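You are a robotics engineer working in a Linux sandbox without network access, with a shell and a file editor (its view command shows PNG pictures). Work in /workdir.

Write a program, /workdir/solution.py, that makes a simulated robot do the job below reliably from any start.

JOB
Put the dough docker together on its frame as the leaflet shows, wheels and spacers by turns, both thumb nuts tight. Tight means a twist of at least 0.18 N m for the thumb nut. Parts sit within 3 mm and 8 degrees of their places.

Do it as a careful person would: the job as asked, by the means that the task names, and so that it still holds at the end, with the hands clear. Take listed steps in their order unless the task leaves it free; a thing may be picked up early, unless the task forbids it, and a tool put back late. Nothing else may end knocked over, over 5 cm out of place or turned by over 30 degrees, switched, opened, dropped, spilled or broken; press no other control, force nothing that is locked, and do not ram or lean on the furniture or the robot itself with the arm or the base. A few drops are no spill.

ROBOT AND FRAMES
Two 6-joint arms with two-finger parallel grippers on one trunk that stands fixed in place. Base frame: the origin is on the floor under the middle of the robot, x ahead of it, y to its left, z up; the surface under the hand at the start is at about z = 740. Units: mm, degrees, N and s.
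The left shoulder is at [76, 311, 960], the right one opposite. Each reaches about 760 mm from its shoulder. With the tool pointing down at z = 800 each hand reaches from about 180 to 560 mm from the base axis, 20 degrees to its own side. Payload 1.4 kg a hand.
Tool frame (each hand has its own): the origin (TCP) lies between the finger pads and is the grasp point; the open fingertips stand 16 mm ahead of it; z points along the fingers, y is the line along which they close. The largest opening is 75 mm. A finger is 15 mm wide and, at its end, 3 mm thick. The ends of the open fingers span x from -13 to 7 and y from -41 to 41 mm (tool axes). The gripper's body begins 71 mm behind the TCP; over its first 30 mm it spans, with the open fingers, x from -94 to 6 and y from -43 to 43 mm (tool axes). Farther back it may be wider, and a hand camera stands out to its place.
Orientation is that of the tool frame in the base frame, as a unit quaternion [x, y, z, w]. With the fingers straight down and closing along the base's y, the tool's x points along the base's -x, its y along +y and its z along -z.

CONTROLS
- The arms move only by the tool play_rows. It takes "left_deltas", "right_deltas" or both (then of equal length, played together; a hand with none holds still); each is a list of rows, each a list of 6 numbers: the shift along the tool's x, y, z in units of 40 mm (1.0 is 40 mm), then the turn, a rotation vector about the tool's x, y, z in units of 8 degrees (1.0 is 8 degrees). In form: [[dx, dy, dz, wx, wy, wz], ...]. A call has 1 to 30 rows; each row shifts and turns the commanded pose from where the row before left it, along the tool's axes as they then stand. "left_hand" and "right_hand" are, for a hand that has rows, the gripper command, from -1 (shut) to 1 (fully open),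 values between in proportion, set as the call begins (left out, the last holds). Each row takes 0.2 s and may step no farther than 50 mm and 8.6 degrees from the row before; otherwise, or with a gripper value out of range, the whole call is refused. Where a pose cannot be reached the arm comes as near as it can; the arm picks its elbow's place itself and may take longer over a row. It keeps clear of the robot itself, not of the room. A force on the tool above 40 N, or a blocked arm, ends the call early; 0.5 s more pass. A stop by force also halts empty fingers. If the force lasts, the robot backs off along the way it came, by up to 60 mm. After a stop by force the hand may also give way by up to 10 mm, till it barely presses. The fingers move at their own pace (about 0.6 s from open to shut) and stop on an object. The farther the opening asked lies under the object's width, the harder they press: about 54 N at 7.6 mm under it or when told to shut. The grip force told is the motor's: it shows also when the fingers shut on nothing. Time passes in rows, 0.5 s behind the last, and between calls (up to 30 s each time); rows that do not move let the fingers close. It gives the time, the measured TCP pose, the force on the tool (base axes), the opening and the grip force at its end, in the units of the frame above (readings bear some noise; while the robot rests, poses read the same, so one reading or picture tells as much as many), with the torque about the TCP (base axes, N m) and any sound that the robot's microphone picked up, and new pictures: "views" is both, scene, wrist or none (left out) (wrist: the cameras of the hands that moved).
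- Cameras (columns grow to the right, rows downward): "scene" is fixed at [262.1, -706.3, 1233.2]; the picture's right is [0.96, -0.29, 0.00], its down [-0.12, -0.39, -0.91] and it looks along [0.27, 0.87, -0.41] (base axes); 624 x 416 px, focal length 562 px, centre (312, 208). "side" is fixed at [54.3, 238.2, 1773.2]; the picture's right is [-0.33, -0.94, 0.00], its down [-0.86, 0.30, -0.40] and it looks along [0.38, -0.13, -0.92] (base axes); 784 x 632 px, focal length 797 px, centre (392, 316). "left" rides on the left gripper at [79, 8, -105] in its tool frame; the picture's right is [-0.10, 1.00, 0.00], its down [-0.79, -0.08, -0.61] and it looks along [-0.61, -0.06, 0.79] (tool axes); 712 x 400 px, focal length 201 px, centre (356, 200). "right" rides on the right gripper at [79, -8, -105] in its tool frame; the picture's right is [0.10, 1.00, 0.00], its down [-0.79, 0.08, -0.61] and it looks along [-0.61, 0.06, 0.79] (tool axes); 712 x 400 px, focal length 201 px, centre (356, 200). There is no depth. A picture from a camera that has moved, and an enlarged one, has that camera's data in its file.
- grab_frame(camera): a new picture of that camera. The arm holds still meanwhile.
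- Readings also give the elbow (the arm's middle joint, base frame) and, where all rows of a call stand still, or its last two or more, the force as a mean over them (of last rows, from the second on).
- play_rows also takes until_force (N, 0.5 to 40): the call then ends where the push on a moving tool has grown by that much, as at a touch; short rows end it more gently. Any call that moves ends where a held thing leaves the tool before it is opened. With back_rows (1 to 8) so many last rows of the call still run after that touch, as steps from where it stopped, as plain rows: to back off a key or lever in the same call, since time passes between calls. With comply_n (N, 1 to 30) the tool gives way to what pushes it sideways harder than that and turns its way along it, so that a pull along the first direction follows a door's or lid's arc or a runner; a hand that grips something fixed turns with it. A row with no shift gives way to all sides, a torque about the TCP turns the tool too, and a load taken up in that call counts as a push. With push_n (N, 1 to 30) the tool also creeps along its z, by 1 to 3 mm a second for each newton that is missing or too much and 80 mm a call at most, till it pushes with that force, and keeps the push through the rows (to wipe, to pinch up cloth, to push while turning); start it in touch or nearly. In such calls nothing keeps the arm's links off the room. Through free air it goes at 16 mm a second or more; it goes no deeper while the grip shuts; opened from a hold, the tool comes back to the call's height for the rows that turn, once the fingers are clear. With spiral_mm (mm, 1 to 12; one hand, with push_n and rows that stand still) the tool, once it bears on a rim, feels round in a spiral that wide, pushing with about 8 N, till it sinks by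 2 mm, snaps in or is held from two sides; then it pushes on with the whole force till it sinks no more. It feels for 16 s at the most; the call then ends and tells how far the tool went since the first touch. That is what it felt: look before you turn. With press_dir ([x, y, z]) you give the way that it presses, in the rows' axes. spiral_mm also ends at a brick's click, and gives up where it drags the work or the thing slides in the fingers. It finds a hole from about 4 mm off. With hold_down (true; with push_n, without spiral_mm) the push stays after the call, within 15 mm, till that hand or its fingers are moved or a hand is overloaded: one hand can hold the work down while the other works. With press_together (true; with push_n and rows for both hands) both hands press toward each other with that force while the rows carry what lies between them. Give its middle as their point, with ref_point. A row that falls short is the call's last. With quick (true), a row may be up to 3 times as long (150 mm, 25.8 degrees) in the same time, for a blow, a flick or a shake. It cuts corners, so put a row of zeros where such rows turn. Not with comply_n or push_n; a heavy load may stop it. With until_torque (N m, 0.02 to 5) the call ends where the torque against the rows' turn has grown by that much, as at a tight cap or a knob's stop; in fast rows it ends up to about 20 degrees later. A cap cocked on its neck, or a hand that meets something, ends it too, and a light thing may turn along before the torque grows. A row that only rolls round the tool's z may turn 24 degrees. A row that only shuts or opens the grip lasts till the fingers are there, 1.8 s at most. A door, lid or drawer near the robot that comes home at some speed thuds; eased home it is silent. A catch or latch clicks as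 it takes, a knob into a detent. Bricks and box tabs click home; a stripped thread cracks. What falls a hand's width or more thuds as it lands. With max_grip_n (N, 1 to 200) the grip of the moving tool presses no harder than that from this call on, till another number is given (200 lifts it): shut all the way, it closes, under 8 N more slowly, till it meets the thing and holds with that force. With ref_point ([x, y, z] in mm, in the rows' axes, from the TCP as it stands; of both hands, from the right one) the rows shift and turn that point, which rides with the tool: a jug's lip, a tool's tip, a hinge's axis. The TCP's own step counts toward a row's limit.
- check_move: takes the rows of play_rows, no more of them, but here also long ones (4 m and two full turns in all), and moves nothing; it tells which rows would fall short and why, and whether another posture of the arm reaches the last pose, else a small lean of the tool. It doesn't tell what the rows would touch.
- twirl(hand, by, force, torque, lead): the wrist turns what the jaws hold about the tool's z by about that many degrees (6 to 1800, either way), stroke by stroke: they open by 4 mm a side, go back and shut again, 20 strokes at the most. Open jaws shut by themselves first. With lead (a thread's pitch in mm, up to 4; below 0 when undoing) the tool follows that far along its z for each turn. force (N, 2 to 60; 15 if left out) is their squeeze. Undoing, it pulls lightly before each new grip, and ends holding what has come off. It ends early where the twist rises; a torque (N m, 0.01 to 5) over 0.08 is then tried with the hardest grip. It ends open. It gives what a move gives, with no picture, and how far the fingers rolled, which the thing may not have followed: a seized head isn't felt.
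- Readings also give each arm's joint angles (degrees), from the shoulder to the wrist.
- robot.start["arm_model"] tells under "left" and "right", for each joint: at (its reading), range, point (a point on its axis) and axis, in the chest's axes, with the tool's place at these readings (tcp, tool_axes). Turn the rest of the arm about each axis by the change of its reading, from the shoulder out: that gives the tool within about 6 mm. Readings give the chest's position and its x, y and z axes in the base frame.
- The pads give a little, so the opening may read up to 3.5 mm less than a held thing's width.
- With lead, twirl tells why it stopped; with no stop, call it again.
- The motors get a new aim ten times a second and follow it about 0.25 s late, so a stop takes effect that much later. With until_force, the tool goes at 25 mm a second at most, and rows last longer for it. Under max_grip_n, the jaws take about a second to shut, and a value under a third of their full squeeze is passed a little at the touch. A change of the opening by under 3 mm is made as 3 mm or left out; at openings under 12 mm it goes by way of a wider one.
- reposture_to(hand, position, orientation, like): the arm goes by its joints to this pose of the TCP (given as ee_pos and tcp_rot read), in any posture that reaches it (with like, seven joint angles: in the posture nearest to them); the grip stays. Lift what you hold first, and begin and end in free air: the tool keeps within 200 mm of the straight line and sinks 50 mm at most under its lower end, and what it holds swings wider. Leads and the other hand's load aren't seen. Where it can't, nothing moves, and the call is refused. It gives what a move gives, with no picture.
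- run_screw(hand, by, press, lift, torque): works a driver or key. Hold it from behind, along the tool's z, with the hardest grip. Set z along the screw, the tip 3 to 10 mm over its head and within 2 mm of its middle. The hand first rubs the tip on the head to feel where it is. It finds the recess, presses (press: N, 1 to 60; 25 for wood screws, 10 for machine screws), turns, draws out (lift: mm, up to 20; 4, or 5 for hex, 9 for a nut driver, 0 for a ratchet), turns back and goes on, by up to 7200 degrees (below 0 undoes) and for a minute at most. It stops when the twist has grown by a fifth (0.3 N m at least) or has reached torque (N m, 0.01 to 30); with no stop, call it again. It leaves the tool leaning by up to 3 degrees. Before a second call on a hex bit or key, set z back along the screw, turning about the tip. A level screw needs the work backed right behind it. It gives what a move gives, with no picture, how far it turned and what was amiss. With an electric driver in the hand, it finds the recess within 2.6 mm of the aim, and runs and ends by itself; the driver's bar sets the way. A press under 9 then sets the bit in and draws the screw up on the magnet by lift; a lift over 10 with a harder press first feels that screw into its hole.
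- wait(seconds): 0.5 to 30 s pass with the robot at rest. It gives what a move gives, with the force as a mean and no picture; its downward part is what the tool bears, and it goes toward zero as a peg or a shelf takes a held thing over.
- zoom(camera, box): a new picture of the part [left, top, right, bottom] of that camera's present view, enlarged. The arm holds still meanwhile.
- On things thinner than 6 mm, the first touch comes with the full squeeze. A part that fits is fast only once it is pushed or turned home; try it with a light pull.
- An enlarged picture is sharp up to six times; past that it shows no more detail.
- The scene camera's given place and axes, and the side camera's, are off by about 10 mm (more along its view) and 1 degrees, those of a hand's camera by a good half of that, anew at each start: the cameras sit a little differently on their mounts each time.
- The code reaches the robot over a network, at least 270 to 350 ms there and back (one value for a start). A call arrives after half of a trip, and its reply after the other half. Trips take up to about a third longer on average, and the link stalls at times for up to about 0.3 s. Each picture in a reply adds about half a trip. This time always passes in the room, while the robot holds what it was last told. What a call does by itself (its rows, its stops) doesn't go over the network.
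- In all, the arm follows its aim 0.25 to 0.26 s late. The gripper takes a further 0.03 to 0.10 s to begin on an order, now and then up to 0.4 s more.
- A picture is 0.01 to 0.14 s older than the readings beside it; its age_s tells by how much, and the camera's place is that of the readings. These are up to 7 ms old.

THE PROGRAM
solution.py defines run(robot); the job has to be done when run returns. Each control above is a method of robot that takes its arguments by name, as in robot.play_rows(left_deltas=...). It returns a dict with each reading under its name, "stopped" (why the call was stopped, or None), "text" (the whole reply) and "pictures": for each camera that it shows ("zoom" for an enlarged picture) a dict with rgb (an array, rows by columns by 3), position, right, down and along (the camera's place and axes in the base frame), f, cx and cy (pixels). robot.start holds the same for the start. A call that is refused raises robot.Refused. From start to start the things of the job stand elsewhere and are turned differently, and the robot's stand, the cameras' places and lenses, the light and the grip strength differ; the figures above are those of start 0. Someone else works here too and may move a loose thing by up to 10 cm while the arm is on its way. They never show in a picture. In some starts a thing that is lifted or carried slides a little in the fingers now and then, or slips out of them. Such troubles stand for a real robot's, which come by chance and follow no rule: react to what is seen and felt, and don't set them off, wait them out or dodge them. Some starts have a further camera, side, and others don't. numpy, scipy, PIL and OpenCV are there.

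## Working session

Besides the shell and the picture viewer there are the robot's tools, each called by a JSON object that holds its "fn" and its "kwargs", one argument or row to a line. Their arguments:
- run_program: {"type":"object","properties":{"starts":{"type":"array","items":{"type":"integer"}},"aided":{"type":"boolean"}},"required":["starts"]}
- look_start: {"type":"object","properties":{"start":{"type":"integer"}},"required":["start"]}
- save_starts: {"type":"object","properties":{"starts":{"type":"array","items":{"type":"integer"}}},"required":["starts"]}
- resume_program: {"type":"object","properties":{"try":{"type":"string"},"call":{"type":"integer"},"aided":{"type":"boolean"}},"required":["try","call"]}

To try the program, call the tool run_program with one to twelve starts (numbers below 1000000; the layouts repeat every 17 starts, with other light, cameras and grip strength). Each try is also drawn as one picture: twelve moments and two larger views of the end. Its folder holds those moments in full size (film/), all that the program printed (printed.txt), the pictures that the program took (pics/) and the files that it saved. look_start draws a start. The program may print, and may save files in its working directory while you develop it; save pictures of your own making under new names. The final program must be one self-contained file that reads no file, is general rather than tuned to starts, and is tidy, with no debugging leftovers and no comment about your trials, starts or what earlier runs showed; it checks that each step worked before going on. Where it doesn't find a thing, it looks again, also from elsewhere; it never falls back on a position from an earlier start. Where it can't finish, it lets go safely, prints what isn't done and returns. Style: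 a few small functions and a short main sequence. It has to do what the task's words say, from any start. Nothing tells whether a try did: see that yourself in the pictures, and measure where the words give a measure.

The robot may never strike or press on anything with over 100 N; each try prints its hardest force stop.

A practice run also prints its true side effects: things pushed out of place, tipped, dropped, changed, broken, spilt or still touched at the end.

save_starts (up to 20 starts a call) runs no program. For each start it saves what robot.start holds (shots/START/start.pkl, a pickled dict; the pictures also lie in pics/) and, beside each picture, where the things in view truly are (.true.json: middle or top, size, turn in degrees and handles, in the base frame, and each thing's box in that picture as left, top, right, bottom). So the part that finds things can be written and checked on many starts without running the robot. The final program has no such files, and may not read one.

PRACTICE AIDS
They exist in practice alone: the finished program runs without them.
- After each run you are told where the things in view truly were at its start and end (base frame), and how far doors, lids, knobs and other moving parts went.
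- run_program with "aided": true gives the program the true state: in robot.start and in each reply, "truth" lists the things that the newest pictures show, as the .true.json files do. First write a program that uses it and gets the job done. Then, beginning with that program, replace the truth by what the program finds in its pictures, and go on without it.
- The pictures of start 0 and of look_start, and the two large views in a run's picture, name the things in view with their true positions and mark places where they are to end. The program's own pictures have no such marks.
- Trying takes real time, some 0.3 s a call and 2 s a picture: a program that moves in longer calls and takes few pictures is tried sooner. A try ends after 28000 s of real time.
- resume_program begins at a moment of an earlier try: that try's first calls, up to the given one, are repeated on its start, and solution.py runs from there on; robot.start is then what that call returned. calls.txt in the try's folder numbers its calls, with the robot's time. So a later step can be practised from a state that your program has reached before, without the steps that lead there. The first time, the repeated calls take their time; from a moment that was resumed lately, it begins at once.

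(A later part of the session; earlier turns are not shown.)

```bash
cd /workdir && grep -nE "measure thumb|identify thumb|TROUBLE|^plan|at hold|approach" runs/027_start6/log.txt | head -42 | cut -c1-110; grep -h "measure" runs/027_*/log.txt | awk '{k=$2; s=($3=="nut"||$3=="plate")?$4:$3; b=int(s*10); c[k" "b]++} END{for(x in c)print x,c[x]}' | sort -k1,1 -k2,2n | awk '{printf "%s %s:%s  ",$1,$2,$3} END{print ""}'; grep "identify thumb" runs/027_start3/log.txt; ls runs/027_start6/v*thumb* | head -16 | tr '\n' ' '; ls runs/027_start3/v*id_thumb*
```

```text
22:  identify thumb nut [495.   178.79] 0.85 [488.77 174.25 754.4 ]
23:  identify thumb nut [420.    82.79] 0.87 [428.55  74.05 747.34]
39:plan th@427,75 r c1.5 t37 h-24 t 96.10
40:  identify thumb nut [427.04  75.14] 0.62 [422.8   72.34 756.18]
41:  approach [-4.24 -2.8   6.59] 1.85 cost 0.72
42:  measure thumb nut 0.47 [ 0.89  1.86 -1.87] [-0.53  1.99 -1.27]
43:TROUBLE the thumb nut is not where it should be
44:plan th@422,72 r c1.5 t39 h-8 t 110.70
45:  identify thumb nut [422.8   72.34] 0.64 [424.97  69.96 755.67]
46:  approach [ 2.17 -2.39  5.99] 0.45 cost 0.72
47:  measure thumb nut 0.44 [ 1.9   2.25 -2.22] [-1.11 -0.72 -0.7 ]
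48:TROUBLE the thumb nut is not where it should be
49:plan th@424,69 r c1.5 t39 h6 t 123.40
50:  identify thumb nut [424.97  69.96] 0.63 [426.64  68.55 755.9 ]
51:  approach [ 1.67 -1.4   6.19] 1.01 cost 0.72
52:  measure thumb nut 0.54 [ 1.61  3.72 -2.35] [-0.8   1.83  0.68]
53:TROUBLE the thumb nut is not where it should be
54:plan th@426,68 r c1.5 t39 h20 t 135.60
55:  identify thumb nut [426.64  68.55] 0.64 [428.95  69.34 754.84]
56:  approach [2.31 0.78 5.11] 0.91 cost 0.71
57:  measure thumb nut 0.96 [ 2.46  6.52 -2.87] [-0.08  1.78 -0.16]
58:  at hold [-0.14  0.16  0.49]
60:  measure thumb nut 0.98 [0.21 0.88 0.41] [ 0.59 -0.09  0.64]
62:  measure thumb nut 0.97 [0.48 0.02 0.68] [-0.11  0.02 -0.32]
65:  measure thumb nut 0.97 [0.06 0.26 0.49] [ 0.01 -0.15  0.23]
68:  measure thumb nut 0.95 [ 0.1   0.33 -0.19] [ 0.02 -0.08  0.17]
71:  measure thumb nut 0.93 [-0.12  0.08 -0.2 ] [-0.13 -0.11 -0.16]
80:  measure thumb nut 0.96 [ 0.11  0.41 -0.48] [-0.07 -0.08  0.11]
88:  measure thumb nut 0.95 [ 0.66  0.46 -0.05] [-0.22  0.02  5.65]
96:  measure thumb nut 0.93 [0.82 0.53 0.01] [-0.07  0.14  6.5 ]
104:  measure thumb nut 0.95 [0.87 0.15 0.24] [-0.08  0.11  4.57]
112:  measure thumb nut 0.95 [ 0.74  0.26 -0.06] [-0.04  0.09  4.38]
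163:  measure thumb nut 0.97 [-0.22 -0.03  0.34] [-0.13  0.11 22.78]
167:plan th@484,175 r c1.9 t43 h22 t 451.70
168:  identify thumb nut [484.77 175.27] 0.58 None
169:TROUBLE a thumb nut is no longer where it was
171:  identify thumb nut [492.   178.79] 0.85 [488.03 174.21 755.11]
172:plan th@483,175 r c1.8 t43 h22 t 469.50
173:  identify thumb nut [483.99 175.24] 0.61 [489.9  178.07 764.07]
176:  approach [5.91 2.84 4.21] 0.96 cost 0.94
177:  measure thumb nut 0.95 [-0.05 -0.41  0.14] [-0.05 -0.38  0.72]
178:  at hold [0.5  0.24 0.13]
handle 2:1  handle 3:2  handle 5:2  handle 6:1  handle 7:2  handle 8:5  handle 9:65  play_rows 0:2  side 4:1  side 7:1  side 8:73  side 9:134  spacer 1:1  spacer 8:1  spacer 9:103  spacer 10:71  the 0:2  thumb 3:1  thumb 4:3  thumb 5:3  thumb 9:146  wheel 2:3  wheel 6:4  wheel 7:38  wheel 8:131  wheel 9:71  
  identify thumb nut [528.   211.55] 0.85 [521.5  212.35 756.74]
  identify thumb nut [354.   253.55] 0.58 None
  identify thumb nut [789.   238.55] 0.58 None
  identify thumb nut [747.   235.55] 0.58 None
  identify thumb nut [756.   235.55] 0.58 None
  identify thumb nut [789.   238.55] 0.58 None
  identify thumb nut [483.    31.55] 0.66 [485.78  25.99 754.75]
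  identify thumb nut [516.42 211.08] 0.64 [519.29 210.96 756.69]
  identify thumb nut [519.29 210.96] 0.80 [518.96 209.72 756.45]
  identify thumb nut [518.96 209.72] 0.80 [519.08 209.34 756.72]
runs/027_start6/v013_id_thumb.jpg runs/027_start6/v014_id_thumb.jpg runs/027_start6/v026_id_thumb.jpg runs/027_start6/v027_m_thumb.jpg runs/027_start6/v028_id_thumb.jpg runs/027_start6/v029_m_thumb.jpg runs/027_start6/v030_id_thumb.jpg runs/027_start6/v031_m_thumb.jpg runs/027_start6/v032_id_thumb.jpg runs/027_start6/v033_m_thumb.jpg runs/027_start6/v034_m_thumb.jpg runs/027_start6/v035_m_thumb.jpg runs/027_start6/v038_m_thumb.jpg runs/027_start6/v040_m_thumb.jpg runs/027_start6/v043_m_thumb.jpg runs/027_start6/v047_m_thumb.jpg runs/027_start3/v011_id_thumb.jpg
runs/027_start3/v012_id_thumb.jpg
runs/027_start3/v013_id_thumb.jpg
runs/027_start3/v014_id_thumb.jpg
runs/027_start3/v020_id_thumb.jpg
runs/027_start3/v021_id_thumb.jpg
runs/027_start3/v022_id_thumb.jpg
runs/027_start3/v190_id_thumb.jpg
runs/027_start3/v191_id_thumb.jpg
runs/027_start3/v192_id_thumb.jpg
```

```bash
cd /workdir; wc -l src/*.py
```

```text
  169 src/a_geo.py
  189 src/b_fit.py
  108 src/c_models.py
  234 src/d_arm.py
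   88 src/dev.py
   83 src/e_calib.py
  110 src/f_kinds.py
  184 src/g_see.py
  101 src/h_plan.py
  331 src/i_work.py
   93 src/j_nut.py
 1690 total
```

```bash
cd /workdir; cat src/a_geo.py src/b_fit.py src/c_models.py
```

```text
"""Puts the dough docker together: wheels and spacers by turns, handle, side plate, two thumb nuts.

Everything is measured with the hand cameras. Outline models of the parts are fitted to the
pictures, and views of the frame's wooden nest calibrate each arm's joint offsets.
Units are mm and radians; a pose is a 4 x 4 matrix, and most helpers also take stacks of them.
"""
from contextlib import suppress
from dataclasses import dataclass
from functools import cache

import cv2
import numpy as np
from numpy.linalg import norm
from scipy import ndimage
from scipy.optimize import least_squares
from scipy.spatial.transform import Rotation

DEG = np.pi / 180
X, Y, Z = np.eye(3)
TABLE = 740.0
NEST_HEIGHT = 19.0
ROD_Y, POST_Y, STUD_TOP = 26.0, -26.0, 107.5    # in the nest's axes, from the middle of its top
THREAD, PITCH = 5.0, 1.25       # how far below a stud's tip its thread takes a nut, and the thread's pitch


class Trouble(Exception):
    """A step did not work; it may be tried again."""


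# ---------------------------------------------------------------- poses

def rot(v):
    v = np.asarray(v, float)
    return Rotation.from_rotvec(v.reshape(-1, 3)).as_matrix().reshape(v.shape + (3,))


def rotvec(R):
    return Rotation.from_matrix(R.reshape(-1, 3, 3)).as_rotvec().reshape(R.shape[:-1])


def pose(R=np.eye(3), p=(0, 0, 0)):
    R, p = np.asarray(R, float), np.asarray(p, float)
    T = np.zeros(np.broadcast_shapes(R.shape[:-2], p.shape[:-1]) + (4, 4))
    T[..., :3, :3], T[..., :3, 3], T[..., 3, 3] = R, p, 1
    return T


def inv(T):
    return np.linalg.inv(T)


def apply(T, points):
    """Points (n x 3) as seen from outside the pose T."""
    return np.asarray(points, float) @ np.swapaxes(T[..., :3, :3], -1, -2) + T[..., None, :3, 3]


def at(T, point):
    return T[..., :3, :3] @ np.asarray(point, float) + T[..., :3, 3]


def corners(T, half):
    return apply(T, (np.array(list(np.ndindex(2, 2, 2))) * 2 - 1) * np.asarray(half, float))


def skin(eight, step):
    """Points at most a step apart on the surface of a block with these eight corners."""
    points = np.reshape(eight, (2, 2, 2, 3))
    for axis in range(3):
        a, b = np.moveaxis(points, axis, 0)
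        points = np.linspace(a, b, int(2 + norm(b - a, axis=-1).max() / step), axis=axis)
    outer = np.pad(np.zeros(np.array(points.shape[:3]) - 2, bool), 1, constant_values=True)
    return points[outer]


def spins(n, axis=Z):
    return pose(rot(np.outer(np.arange(n) * 2 * np.pi / n, axis)))


def shifted(T, by):
    return pose(p=by) @ T


def turned(T, v, about):
    R = rot(v)
    return pose(R, about - R @ about) @ T


def twist(T):
    return np.concatenate([T[..., :3, 3], rotvec(T[..., :3, :3])], -1)


def untwist(x):
    return pose(rot(x[..., 3:]), x[..., :3])


def unit(v):
    return v / (norm(v, axis=-1, keepdims=True) + 1e-12)


def bearing(v):
    return np.arctan2(v[..., 1], v[..., 0])


def wrap(angle, period=2 * np.pi):
    return (angle + period / 2) % period - period / 2


def angle_about(axis, a, b):
    """The turn about an axis that takes direction a towards direction b."""
    return np.arctan2(np.cross(a, b) @ axis, (a * b).sum(-1) - (a @ axis) * (b @ axis))


def turn_onto(a, b):
    """Rotation vector of the shortest turn from direction a to direction b."""
    axis = np.cross(a, b)
    return unit(axis) * np.arctan2(norm(axis), a @ b)


def pointing(p, heading, tilt):
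    """The tool at p, leaning from straight down towards the heading, its fingers closing level."""
    R = rot(np.multiply.outer(heading, Z)) @ rot(np.multiply.outer(tilt, -Y)) @ np.diag([-1.0, 1, -1])
    return pose(R, p)


def between(A, B, mm, deg):
    """Poses on the straight way from A (left out) to B, in steps of at most that size."""
    v, d = rotvec(A[:3, :3].T @ B[:3, :3]), B[:3, 3] - A[:3, 3]
    n = int(max(1, np.ceil(norm(d) / mm), np.ceil(norm(v) / DEG / deg)))
    s = np.arange(1, n + 1)[:, None] / n
    return pose(A[:3, :3] @ rot(v * s), A[:3, 3] + d * s)


class Solid:
    """A box, or an upright cylinder if only its radius and half height are given."""

    def __init__(self, half, T=np.eye(4)):
        self.half, self.pose = np.array(half, float), T

    def placed(self, T):
        return Solid(self.half, T @ self.pose)

    def points(self):
        """Points on its surface."""
        if len(self.half) == 3:
            return skin(corners(self.pose, self.half), max(6, self.half.max() / 6))
        radius, half = self.half
        upright = np.outer(np.linspace(-half, half, int(3 + half / 5)), Z) + radius * X
        return apply(self.pose @ spins(12), upright).reshape(-1, 3)

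    def distance(self, points):
        local = abs((points - self.pose[:3, 3]) @ self.pose[:3, :3])
        if len(self.half) == 2:
            local = np.stack([np.hypot(local[..., 0], local[..., 1]), local[..., 2]], -1)
        beyond = local - self.half
        return norm(np.maximum(beyond, 0), axis=-1) + np.minimum(beyond.max(-1), 0)


def block(middle, half):
    return Solid(half, pose(p=middle))


def clearance(solids, clouds, margins=0):
    """For each cloud of points, how far it stays from the solids, less its points' margins."""
    least = np.full(clouds.shape[:-2], np.inf)
    for solid in solids:
        least = np.minimum(least, (solid.distance(clouds) - margins).min(-1))
    return least


# ---------------------------------------------------------------- fitting outlines to pictures

# Weights on the logarithm of red, green and blue that are larger inside a thing than beside it.
WOOD, STEEL, GREEN = (1, 0, -1), (-1, 0, 1), (-0.6, 1, -0.4)
LIGHT, DARK, ANY = (0.33, 0.33, 0.33), (-0.33, -0.33, -0.33), (0, 0, 0)


class Picture:
    def __init__(self, shot):
        self.rgb = shot['rgb'][..., :3].astype(np.float32)
        self.f, self.centre = shot['f'], np.array([shot['cx'], shot['cy']]) - 0.5
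        self.size = np.array(self.rgb.shape[1::-1])
        self.free = np.pad(np.ones(self.size[::-1] - 8, np.uint8), 4)
        axes = np.array([shot['right'], shot['down'], shot['along']]).T
        self.read_pose = pose(Rotation.from_matrix(axes).as_matrix(), shot['position'])

    def project(self, points):
        return self.f * points[..., :2] / np.maximum(points[..., 2:], 1) + self.centre

    def hide(self, points):
        """Leaves out what is covered by a block with these corners."""
        hull = cv2.convexHull(self.project(points).round().astype(np.int32))
        cv2.fillConvexPoly(self.free, hull, 0)
        cv2.polylines(self.free, [hull], True, 0, int(3 + self.f / 100))

    def shows(self, pixels):
        pixels = np.clip(pixels, 0, self.size - 1).astype(int)
        return self.free[pixels[..., 1], pixels[..., 0]] > 0

    def sample(self, pixels):
        grid = pixels.reshape(len(pixels), -1, 2).astype(np.float32)
        colours = cv2.remap(self.rgb, grid, None, cv2.INTER_LINEAR, borderMode=cv2.BORDER_REPLICATE)
        return colours.reshape(pixels.shape[:-1] + (3,))


# An outline has a row for each sample: its place, its direction, the way outwards and the tone inside.

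def line(a, b, out, tone, step=3.0):
    a, b = np.array(a, float), np.array(b, float)
    n = max(2, int(norm(b - a) / step))
    places = a + np.outer((np.arange(n) + 0.5) / n, b - a)
    return np.c_[places, np.tile(np.r_[unit(b - a), out, tone], (n, 1))]


def circle(centre, radius, tone, n=48):
    """A level circle, or with a radius for each of the n samples any closed curve round the centre."""
    angle = np.arange(n) * 2 * np.pi / n
    out = np.c_[np.cos(angle), np.sin(angle), 0 * angle]
    places = centre + np.reshape(radius, (-1, 1)) * out
    along = unit(np.roll(places, -1, 0) - np.roll(places, 1, 0))
    return np.c_[places, along, np.cross(along, Z), np.tile(tone, (n, 1))]


def drum(radius, half, eye, tone, n=48, bevel=0.0):
    """The rims of an upright cylinder: its silhouette, and the near edge of the face that shows."""
    rows = []
    for s in (-1, 1):
        rim, lip = circle(s * (half - bevel) * Z, radius, tone, n), circle(s * half * Z, radius - bevel, tone, n)
        rim[:, 8] = lip[:, 8] = s
        view, face = eye - rim[:, :3], s * eye[2] > half
        side, slope = (view[:, :2] * rim[:, 6:8]).sum(1) > 0, (view * rim[:, 6:9]).sum(1) > 0
        rows += [rim[side != slope], lip[slope != face], toneless(lip[slope & face & (side | (bevel > 0))])]
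    return np.vstack(rows)


def toneless(outline):
    return np.c_[outline[:, :9], 0 * outline[:, 9:]]


def rounded(outline, radius, eye):
    """The silhouette of a body that lies this much outside the one outlined, with round edges."""
    normal = unit(np.cross(outline[:, 3:6], outline[:, :3] - eye))
    normal *= np.sign((normal * outline[:, 6:9]).sum(1, keepdims=True))
    return np.c_[outline[:, :3] + radius * normal, outline[:, 3:6], normal, outline[:, 9:]]


def moved(outline, T):
    return np.c_[apply(T, outline[:, :3]), outline[:, 3:6] @ T[:3, :3].T, outline[:, 6:9] @ T[:3, :3].T, outline[:, 9:]]


def clear_of(solids, outline, eye, span=(-90, 70)):
    """The samples whose lines of sight meet no solid within this span in front of them and behind them."""
    rays = outline[:, None, :3] + unit(outline[:, None, :3] - eye) * np.arange(*span, 3.0)[:, None]
    return outline[clearance(solids, rays) > 0]


def flanks(a, b, radii, eye, tone, step=3.0):
    """The two silhouette lines of a cylinder or slim cone from a to b."""
    a, b = np.array(a, float), np.array(b, float)
    ra, rb = np.broadcast_to(radii, 2)
    axis = unit(b - a)
    along = (eye - a) @ axis
    view = eye - a - along * axis
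    cos = np.clip((ra + (rb - ra) * along / norm(b - a)) / norm(view), -1, 1)
    outs = [cos * unit(view) + s * np.sqrt(1 - cos ** 2) * np.cross(axis, unit(view)) for s in (-1, 1)]
    return np.vstack([line(a + ra * o, b + rb * o, o, tone, step) for o in outs])


def box(low, high, eye, tone, inner=None, step=3.0):
    """The silhouette of a box and, with a tone for them, the edges between its visible faces."""
    ends = np.array([low, high], float)
    seen = np.array([eye < ends[0], eye > ends[1]])
    rows = [np.zeros((0, 12))]
    for k, a, b in np.ndindex(3, 2, 2):
        i, j = (k + 1) % 3, (k + 2) % 3
        faces = int(seen[a, i]) + int(seen[b, j])
        if faces == 1 or (faces == 2 and inner is not None):
            edge, out = ends.copy(), np.zeros(3)
            edge[:, i], edge[:, j], out[i], out[j] = ends[a, i], ends[b, j], 2 * a - 1, 2 * b - 1
            rows.append(line(*edge, out, tone if faces == 1 else inner, step))
    return np.vstack(rows)


def contour(picture, T, outline):
    """Pixels and outward normals of an outline whose pose in the camera is T."""
    points = apply(T, outline[:, :3])
    pixels = picture.project(points)
    along = picture.project(points + 0.1 * outline[:, 3:6] @ T[:3, :3].T) - pixels
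    out = picture.project(points + 0.1 * outline[:, 6:9] @ T[:3, :3].T) - pixels
    normals = unit(np.c_[along[:, 1], -along[:, 0]])
    return pixels, normals * np.where((normals * out).sum(1) < 0, -1, 1)[:, None]


def find_edges(picture, pixels, normals, tones, reach):
    """For each sample, how far along its normal the best edge of the right tone lies, and its weight."""
    k = np.arange(-reach - 3, reach + 4.0)
    base = pixels[:, None] + k[:, None] * normals[:, None]
    across = np.c_[-normals[:, 1], normals[:, 0]][:, None]
    profile = sum(picture.sample(base + a * across) for a in (-1, 0, 1)) / 3
    slope = norm(profile[:, 2:] - profile[:, :-2], axis=2)[:, 1:-1]
    tone = (np.log(profile + 8) * tones[:, None]).sum(2)
    drop = (tone[:, :-6] + tone[:, 1:-5] - tone[:, 6:] - tone[:, 5:-1]) / 2
    right_tone = np.where(tones.any(1)[:, None], np.clip(drop / 0.25, 0, 1), 1)
    middle = slope[:, 1:-1]
    strength = middle / (middle + 12) * right_tone * (middle >= slope[:, :-2]) * (middle >= slope[:, 2:])
    best = np.argmax(strength * np.exp(-0.5 * (k[3:-3] / (0.9 * reach)) ** 2), 1)
    rows = np.arange(len(pixels))
    a, b, c = (slope[rows, best + i] for i in range(3))
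    offset = k[3:-3][best] + np.clip(0.5 * (a - c) / np.minimum(a - 2 * b + c, -1e-3), -0.5, 0.5)
    return offset, np.clip((strength[rows, best] - 0.2) / 0.4, 0, 1)


def fit(model, picture, T, sigma, reaches=(16, 11, 7, 5, 3, 3)):
    """Refines the pose T of a model in the camera; sigma tells how far it may be off, in its own axes.

    Returns the pose, the share of the outline that was found, and the pose's information matrix.
    """
    start, prior = T, np.diag(1 / np.square(sigma))
    for reach in reaches:
        outline = model(inv(T)[:3, 3])
        pixels, normals = contour(picture, T, outline)
        seen = picture.shows(pixels)
        if seen.sum() < 12:
            return start, 0.0, prior
        outline, pixels, normals = outline[seen], pixels[seen], normals[seen]
        offset, found = find_edges(picture, pixels, normals, outline[:, 9:], reach)
        edges = pixels + offset[:, None] * normals
        for step in range(5):
            points = apply(T, outline[:, :3])
            miss = ((edges - picture.project(points)) * normals).sum(1)
            pull = np.c_[normals, -(normals * points[:, :2]).sum(1) / points[:, 2]]
            pull = pull * picture.f / points[:, 2:] @ T[:3, :3]
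            jacobian = np.c_[pull, np.cross(outline[:, :3], pull)]
            scale = max(0.7, 0.5 * reach * 0.7 ** step) if reach > 3 else 0.7
            weight = found / (1 + (miss / scale) ** 2) ** 2 / (2 * scale) ** 2
            information = jacobian.T @ (jacobian * weight[:, None]) + prior
            T = T @ untwist(np.linalg.solve(
                information, jacobian.T @ (weight * miss) + prior @ twist(inv(T) @ start)))
    return T, np.sum((found > 0.3) & (abs(miss) < 1.5)) / max(seen.sum(), 0.5 * len(seen)), information


def slide(model, picture, T, reach):
    """Swings a pose about the camera, by up to reach pixels, to where the model's tones match best."""
    outline = model(inv(T)[:3, 3])
    outline = outline[::1 + len(outline) // 200]
    pixels, normals = contour(picture, T, outline)
    step = max(1.0, reach / 20)
    k = np.arange(-reach, reach + 1, step)
    shifts = np.stack(np.meshgrid(k, k), -1).reshape(-1, 2)
    places, gap = pixels[:, None] + shifts, max(3, 1.5 * step) * normals[:, None]
    contrast = np.log(picture.sample(places - gap) + 8) - np.log(picture.sample(places + gap) + 8)
    tones = outline[:, None, 9:]
    match = np.where(tones.any(2), (contrast * tones).sum(2), abs(contrast).mean(2))
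    match = np.clip(match / 0.3, -1, 1) * picture.shows(places)
    middle = np.clip(pixels, 0, picture.size).mean(0) - picture.centre
    best = middle + shifts[np.argmax(match.mean(0))]
    return pose(rot(turn_onto(np.r_[middle, picture.f], np.r_[best, picture.f]))) @ T


# ---------------------------------------------------------------- outlines of the things, as seen from an eye

LEANING = pose(rot(30 * DEG * Y))


def nest_outline(eye):
    rows = []
    for s in (-1, 1):
        x, tone = (40.3 * s, LIGHT) if s * eye[0] > 40 else (39.4 * s, WOOD)
        rows.append(line([x, -70, 0], [x, 70, 0], s * X, tone))
        y, tone = (71.0 * s, LIGHT) if s * eye[1] > 71 else (70.8 * s, WOOD)
        rows.append(line([-39, y, 0], [39, y, 0], s * Y, tone))
        rows.append(line([13.3 * s, -39, 0], [13.3 * s, 39, 0], s * X, STEEL))
        rows.append(line([-13, 39.9 * s, 0], [13, 39.9 * s, 0], s * Y, STEEL))
    return np.vstack(rows + [post_outline(eye), flanks([0, ROD_Y, 4], [0, ROD_Y, 92], 3.98, eye, ANY)])


def post_outline(eye):
    edges = box([-4, POST_Y - 4, 2], [4, POST_Y + 4, 86], eye, ANY)
    return edges[abs(edges[:, 5]) > 0.9]


def stud_outline(eye, y):
    foot = circle([0, y, STUD_TOP - 12.4], 3.98, ANY, 32)
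    return np.vstack([circle([0, y, STUD_TOP], 3, ANY, 24), flanks([0, y, 97], [0, y, 105], 3.98, eye, ANY, 0.8),
                      foot[(unit(eye - foot[:, :3]) * foot[:, 6:9]).sum(1) > 0.2]])


def frame_outline(eye):
    return np.vstack([nest_outline(eye), stud_outline(eye, ROD_Y), stud_outline(eye, POST_Y)])


def board_outline(eye):
    return box([-94, -99, -9], [94, 99, 0], eye, WOOD, ANY, 4)


def leaflet_outline(eye):
    """It leans back from its lower edge."""
    up = LEANING[:3, 2]
    return np.vstack([line(-210 * Y, 210 * Y, -up, LIGHT, 4), line(297 * up - 210 * Y, 297 * up + 210 * Y, up, ANY, 12)]
                     + [line(s * 210 * Y, s * 210 * Y + 297 * up, s * Y, ANY, 6) for s in (-1, 1)])


def finger_outline(opening):
    rows = []
    for s in (-1, 1):
        def place(x, thickness, z):
            return x, s * (opening / 2 + thickness), z
        rows += [line(place(5.06, 0.8, 13.6), place(5.06, 2.2, 13.6), X + Z, DARK, 0.3),
                 line(place(5.0, 3.49, 10), place(5.29, 7.62, -13.7), s * Y, DARK, 1.5),
                 line(place(5.29, 7.62, -13.7), place(5.6, 16.34, -35), s * Y, DARK, 1.5),
                 line(place(-7.86, 0, 13.17), place(-40.66, 1.47, -25), -s * Y, DARK, 2)]
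    return np.vstack(rows)


def bore(centre, radius, half, eye, tone):
    """The mouth of a hole on the face that is turned to the eye, if there is one."""
    return circle(centre + np.sign(eye[2]) * half * Z, radius, tone, 32)[:32 * (abs(eye[2]) > half + 8)]


def wheel_outline(eye):
    spikes = []
    for out in rot(np.outer(range(10), 36 * DEG * Z)) @ X:
        view = unit(25.89 * out - eye)
        side = unit(np.cross(view, out))
        end = np.cross(side, view)
        tip = 25.89 * out + 1.77 * end
        spikes += [flanks(18.5 * out, 25.89 * out, (3.17, 1.77), eye, LIGHT, 1.4),
                   line(tip - 0.3 * side, tip + 0.3 * side, end, LIGHT)]
    return np.vstack([clear_of([Solid((17, 6))], np.vstack(spikes), eye), drum(17, 6, eye, LIGHT, 90),
                      bore(0, 4.45, 6, eye, DARK)])


def spacer_outline(eye):
    return np.vstack([drum(9.47, 6.02, eye, GREEN, 64), flanks(-5.3 * Z, 5.3 * Z, 9.47, eye, GREEN, 0.9),
                      bore(0, 4.47, 6.02, eye, DARK)])


def nut_outline(eye):
    """The knob is centred on the origin, with the brass boss below it."""
    lobes = 13.95 - 0.77 * np.maximum(0, np.cos(np.arange(96) * 30 * DEG) + 0.06)
    boss = np.vstack([drum(8, 9.53, eye, WOOD), flanks(-9.53 * Z, -5.5 * Z, 8, eye, WOOD, 0.5)])
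    boss = boss[boss[:, 2] < 0]
    return np.vstack([drum(lobes, 5.5, eye, DARK, 96, 0.93), bore(0, 4.24, 5.5 if eye[2] > 0 else 9.53, eye, ANY),
                      clear_of([Solid((13.3, 5.3))], boss, eye) if eye[2] > -5.5 else boss])


def plate_outline(eye):
    half = np.array([12.25, 38.25, 1.75])
    return np.vstack([rounded(box(-half, half, eye, ANY, step=1.7), 0.75, eye)]
                     + [bore(y * Y, 4.7, 2.45, eye, ANY) for y in (ROD_Y, POST_Y)])


def handle_outline(eye):
    """The tube lies along z, the grip along x."""
    half, along = np.array([6.52, 6.52, 42.5]), pose(rot(90 * DEG * Y))
    tube = rounded(box(-half, half, eye, GREEN, step=2.3), 2.6, eye)
    own = at(inv(along), eye)
    end = drum(6.1, 113.4, own, GREEN, 32)
    end = end[end[:, 9:].any(1)]
    grip = np.vstack([flanks(17.9 * Z, 34.1 * Z, (7.75, 11.3), own, GREEN, 2.3),
                      flanks(34.1 * Z, 113.4 * Z, 11.3, own, GREEN, 2.3), rounded(end[end[:, 2] > 0], 5.2, own)])
    mouth = [line(R @ [4.5, -4, 0], R @ [4.5, 4, 0], R @ X, DARK, 1.6) for R in rot(np.outer(range(4), 90 * DEG * Z))]
    mouth = moved(np.vstack(mouth), pose(p=np.sign(eye[2]) * 45.1 * Z))[:20 * (abs(eye[2]) > 70)]
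    return np.vstack([clear_of([Solid((11.3, 48), along @ pose(p=60 * Z))], tube, eye),
                      clear_of([Solid(half + 1)], moved(grip, along), eye), mouth])
```

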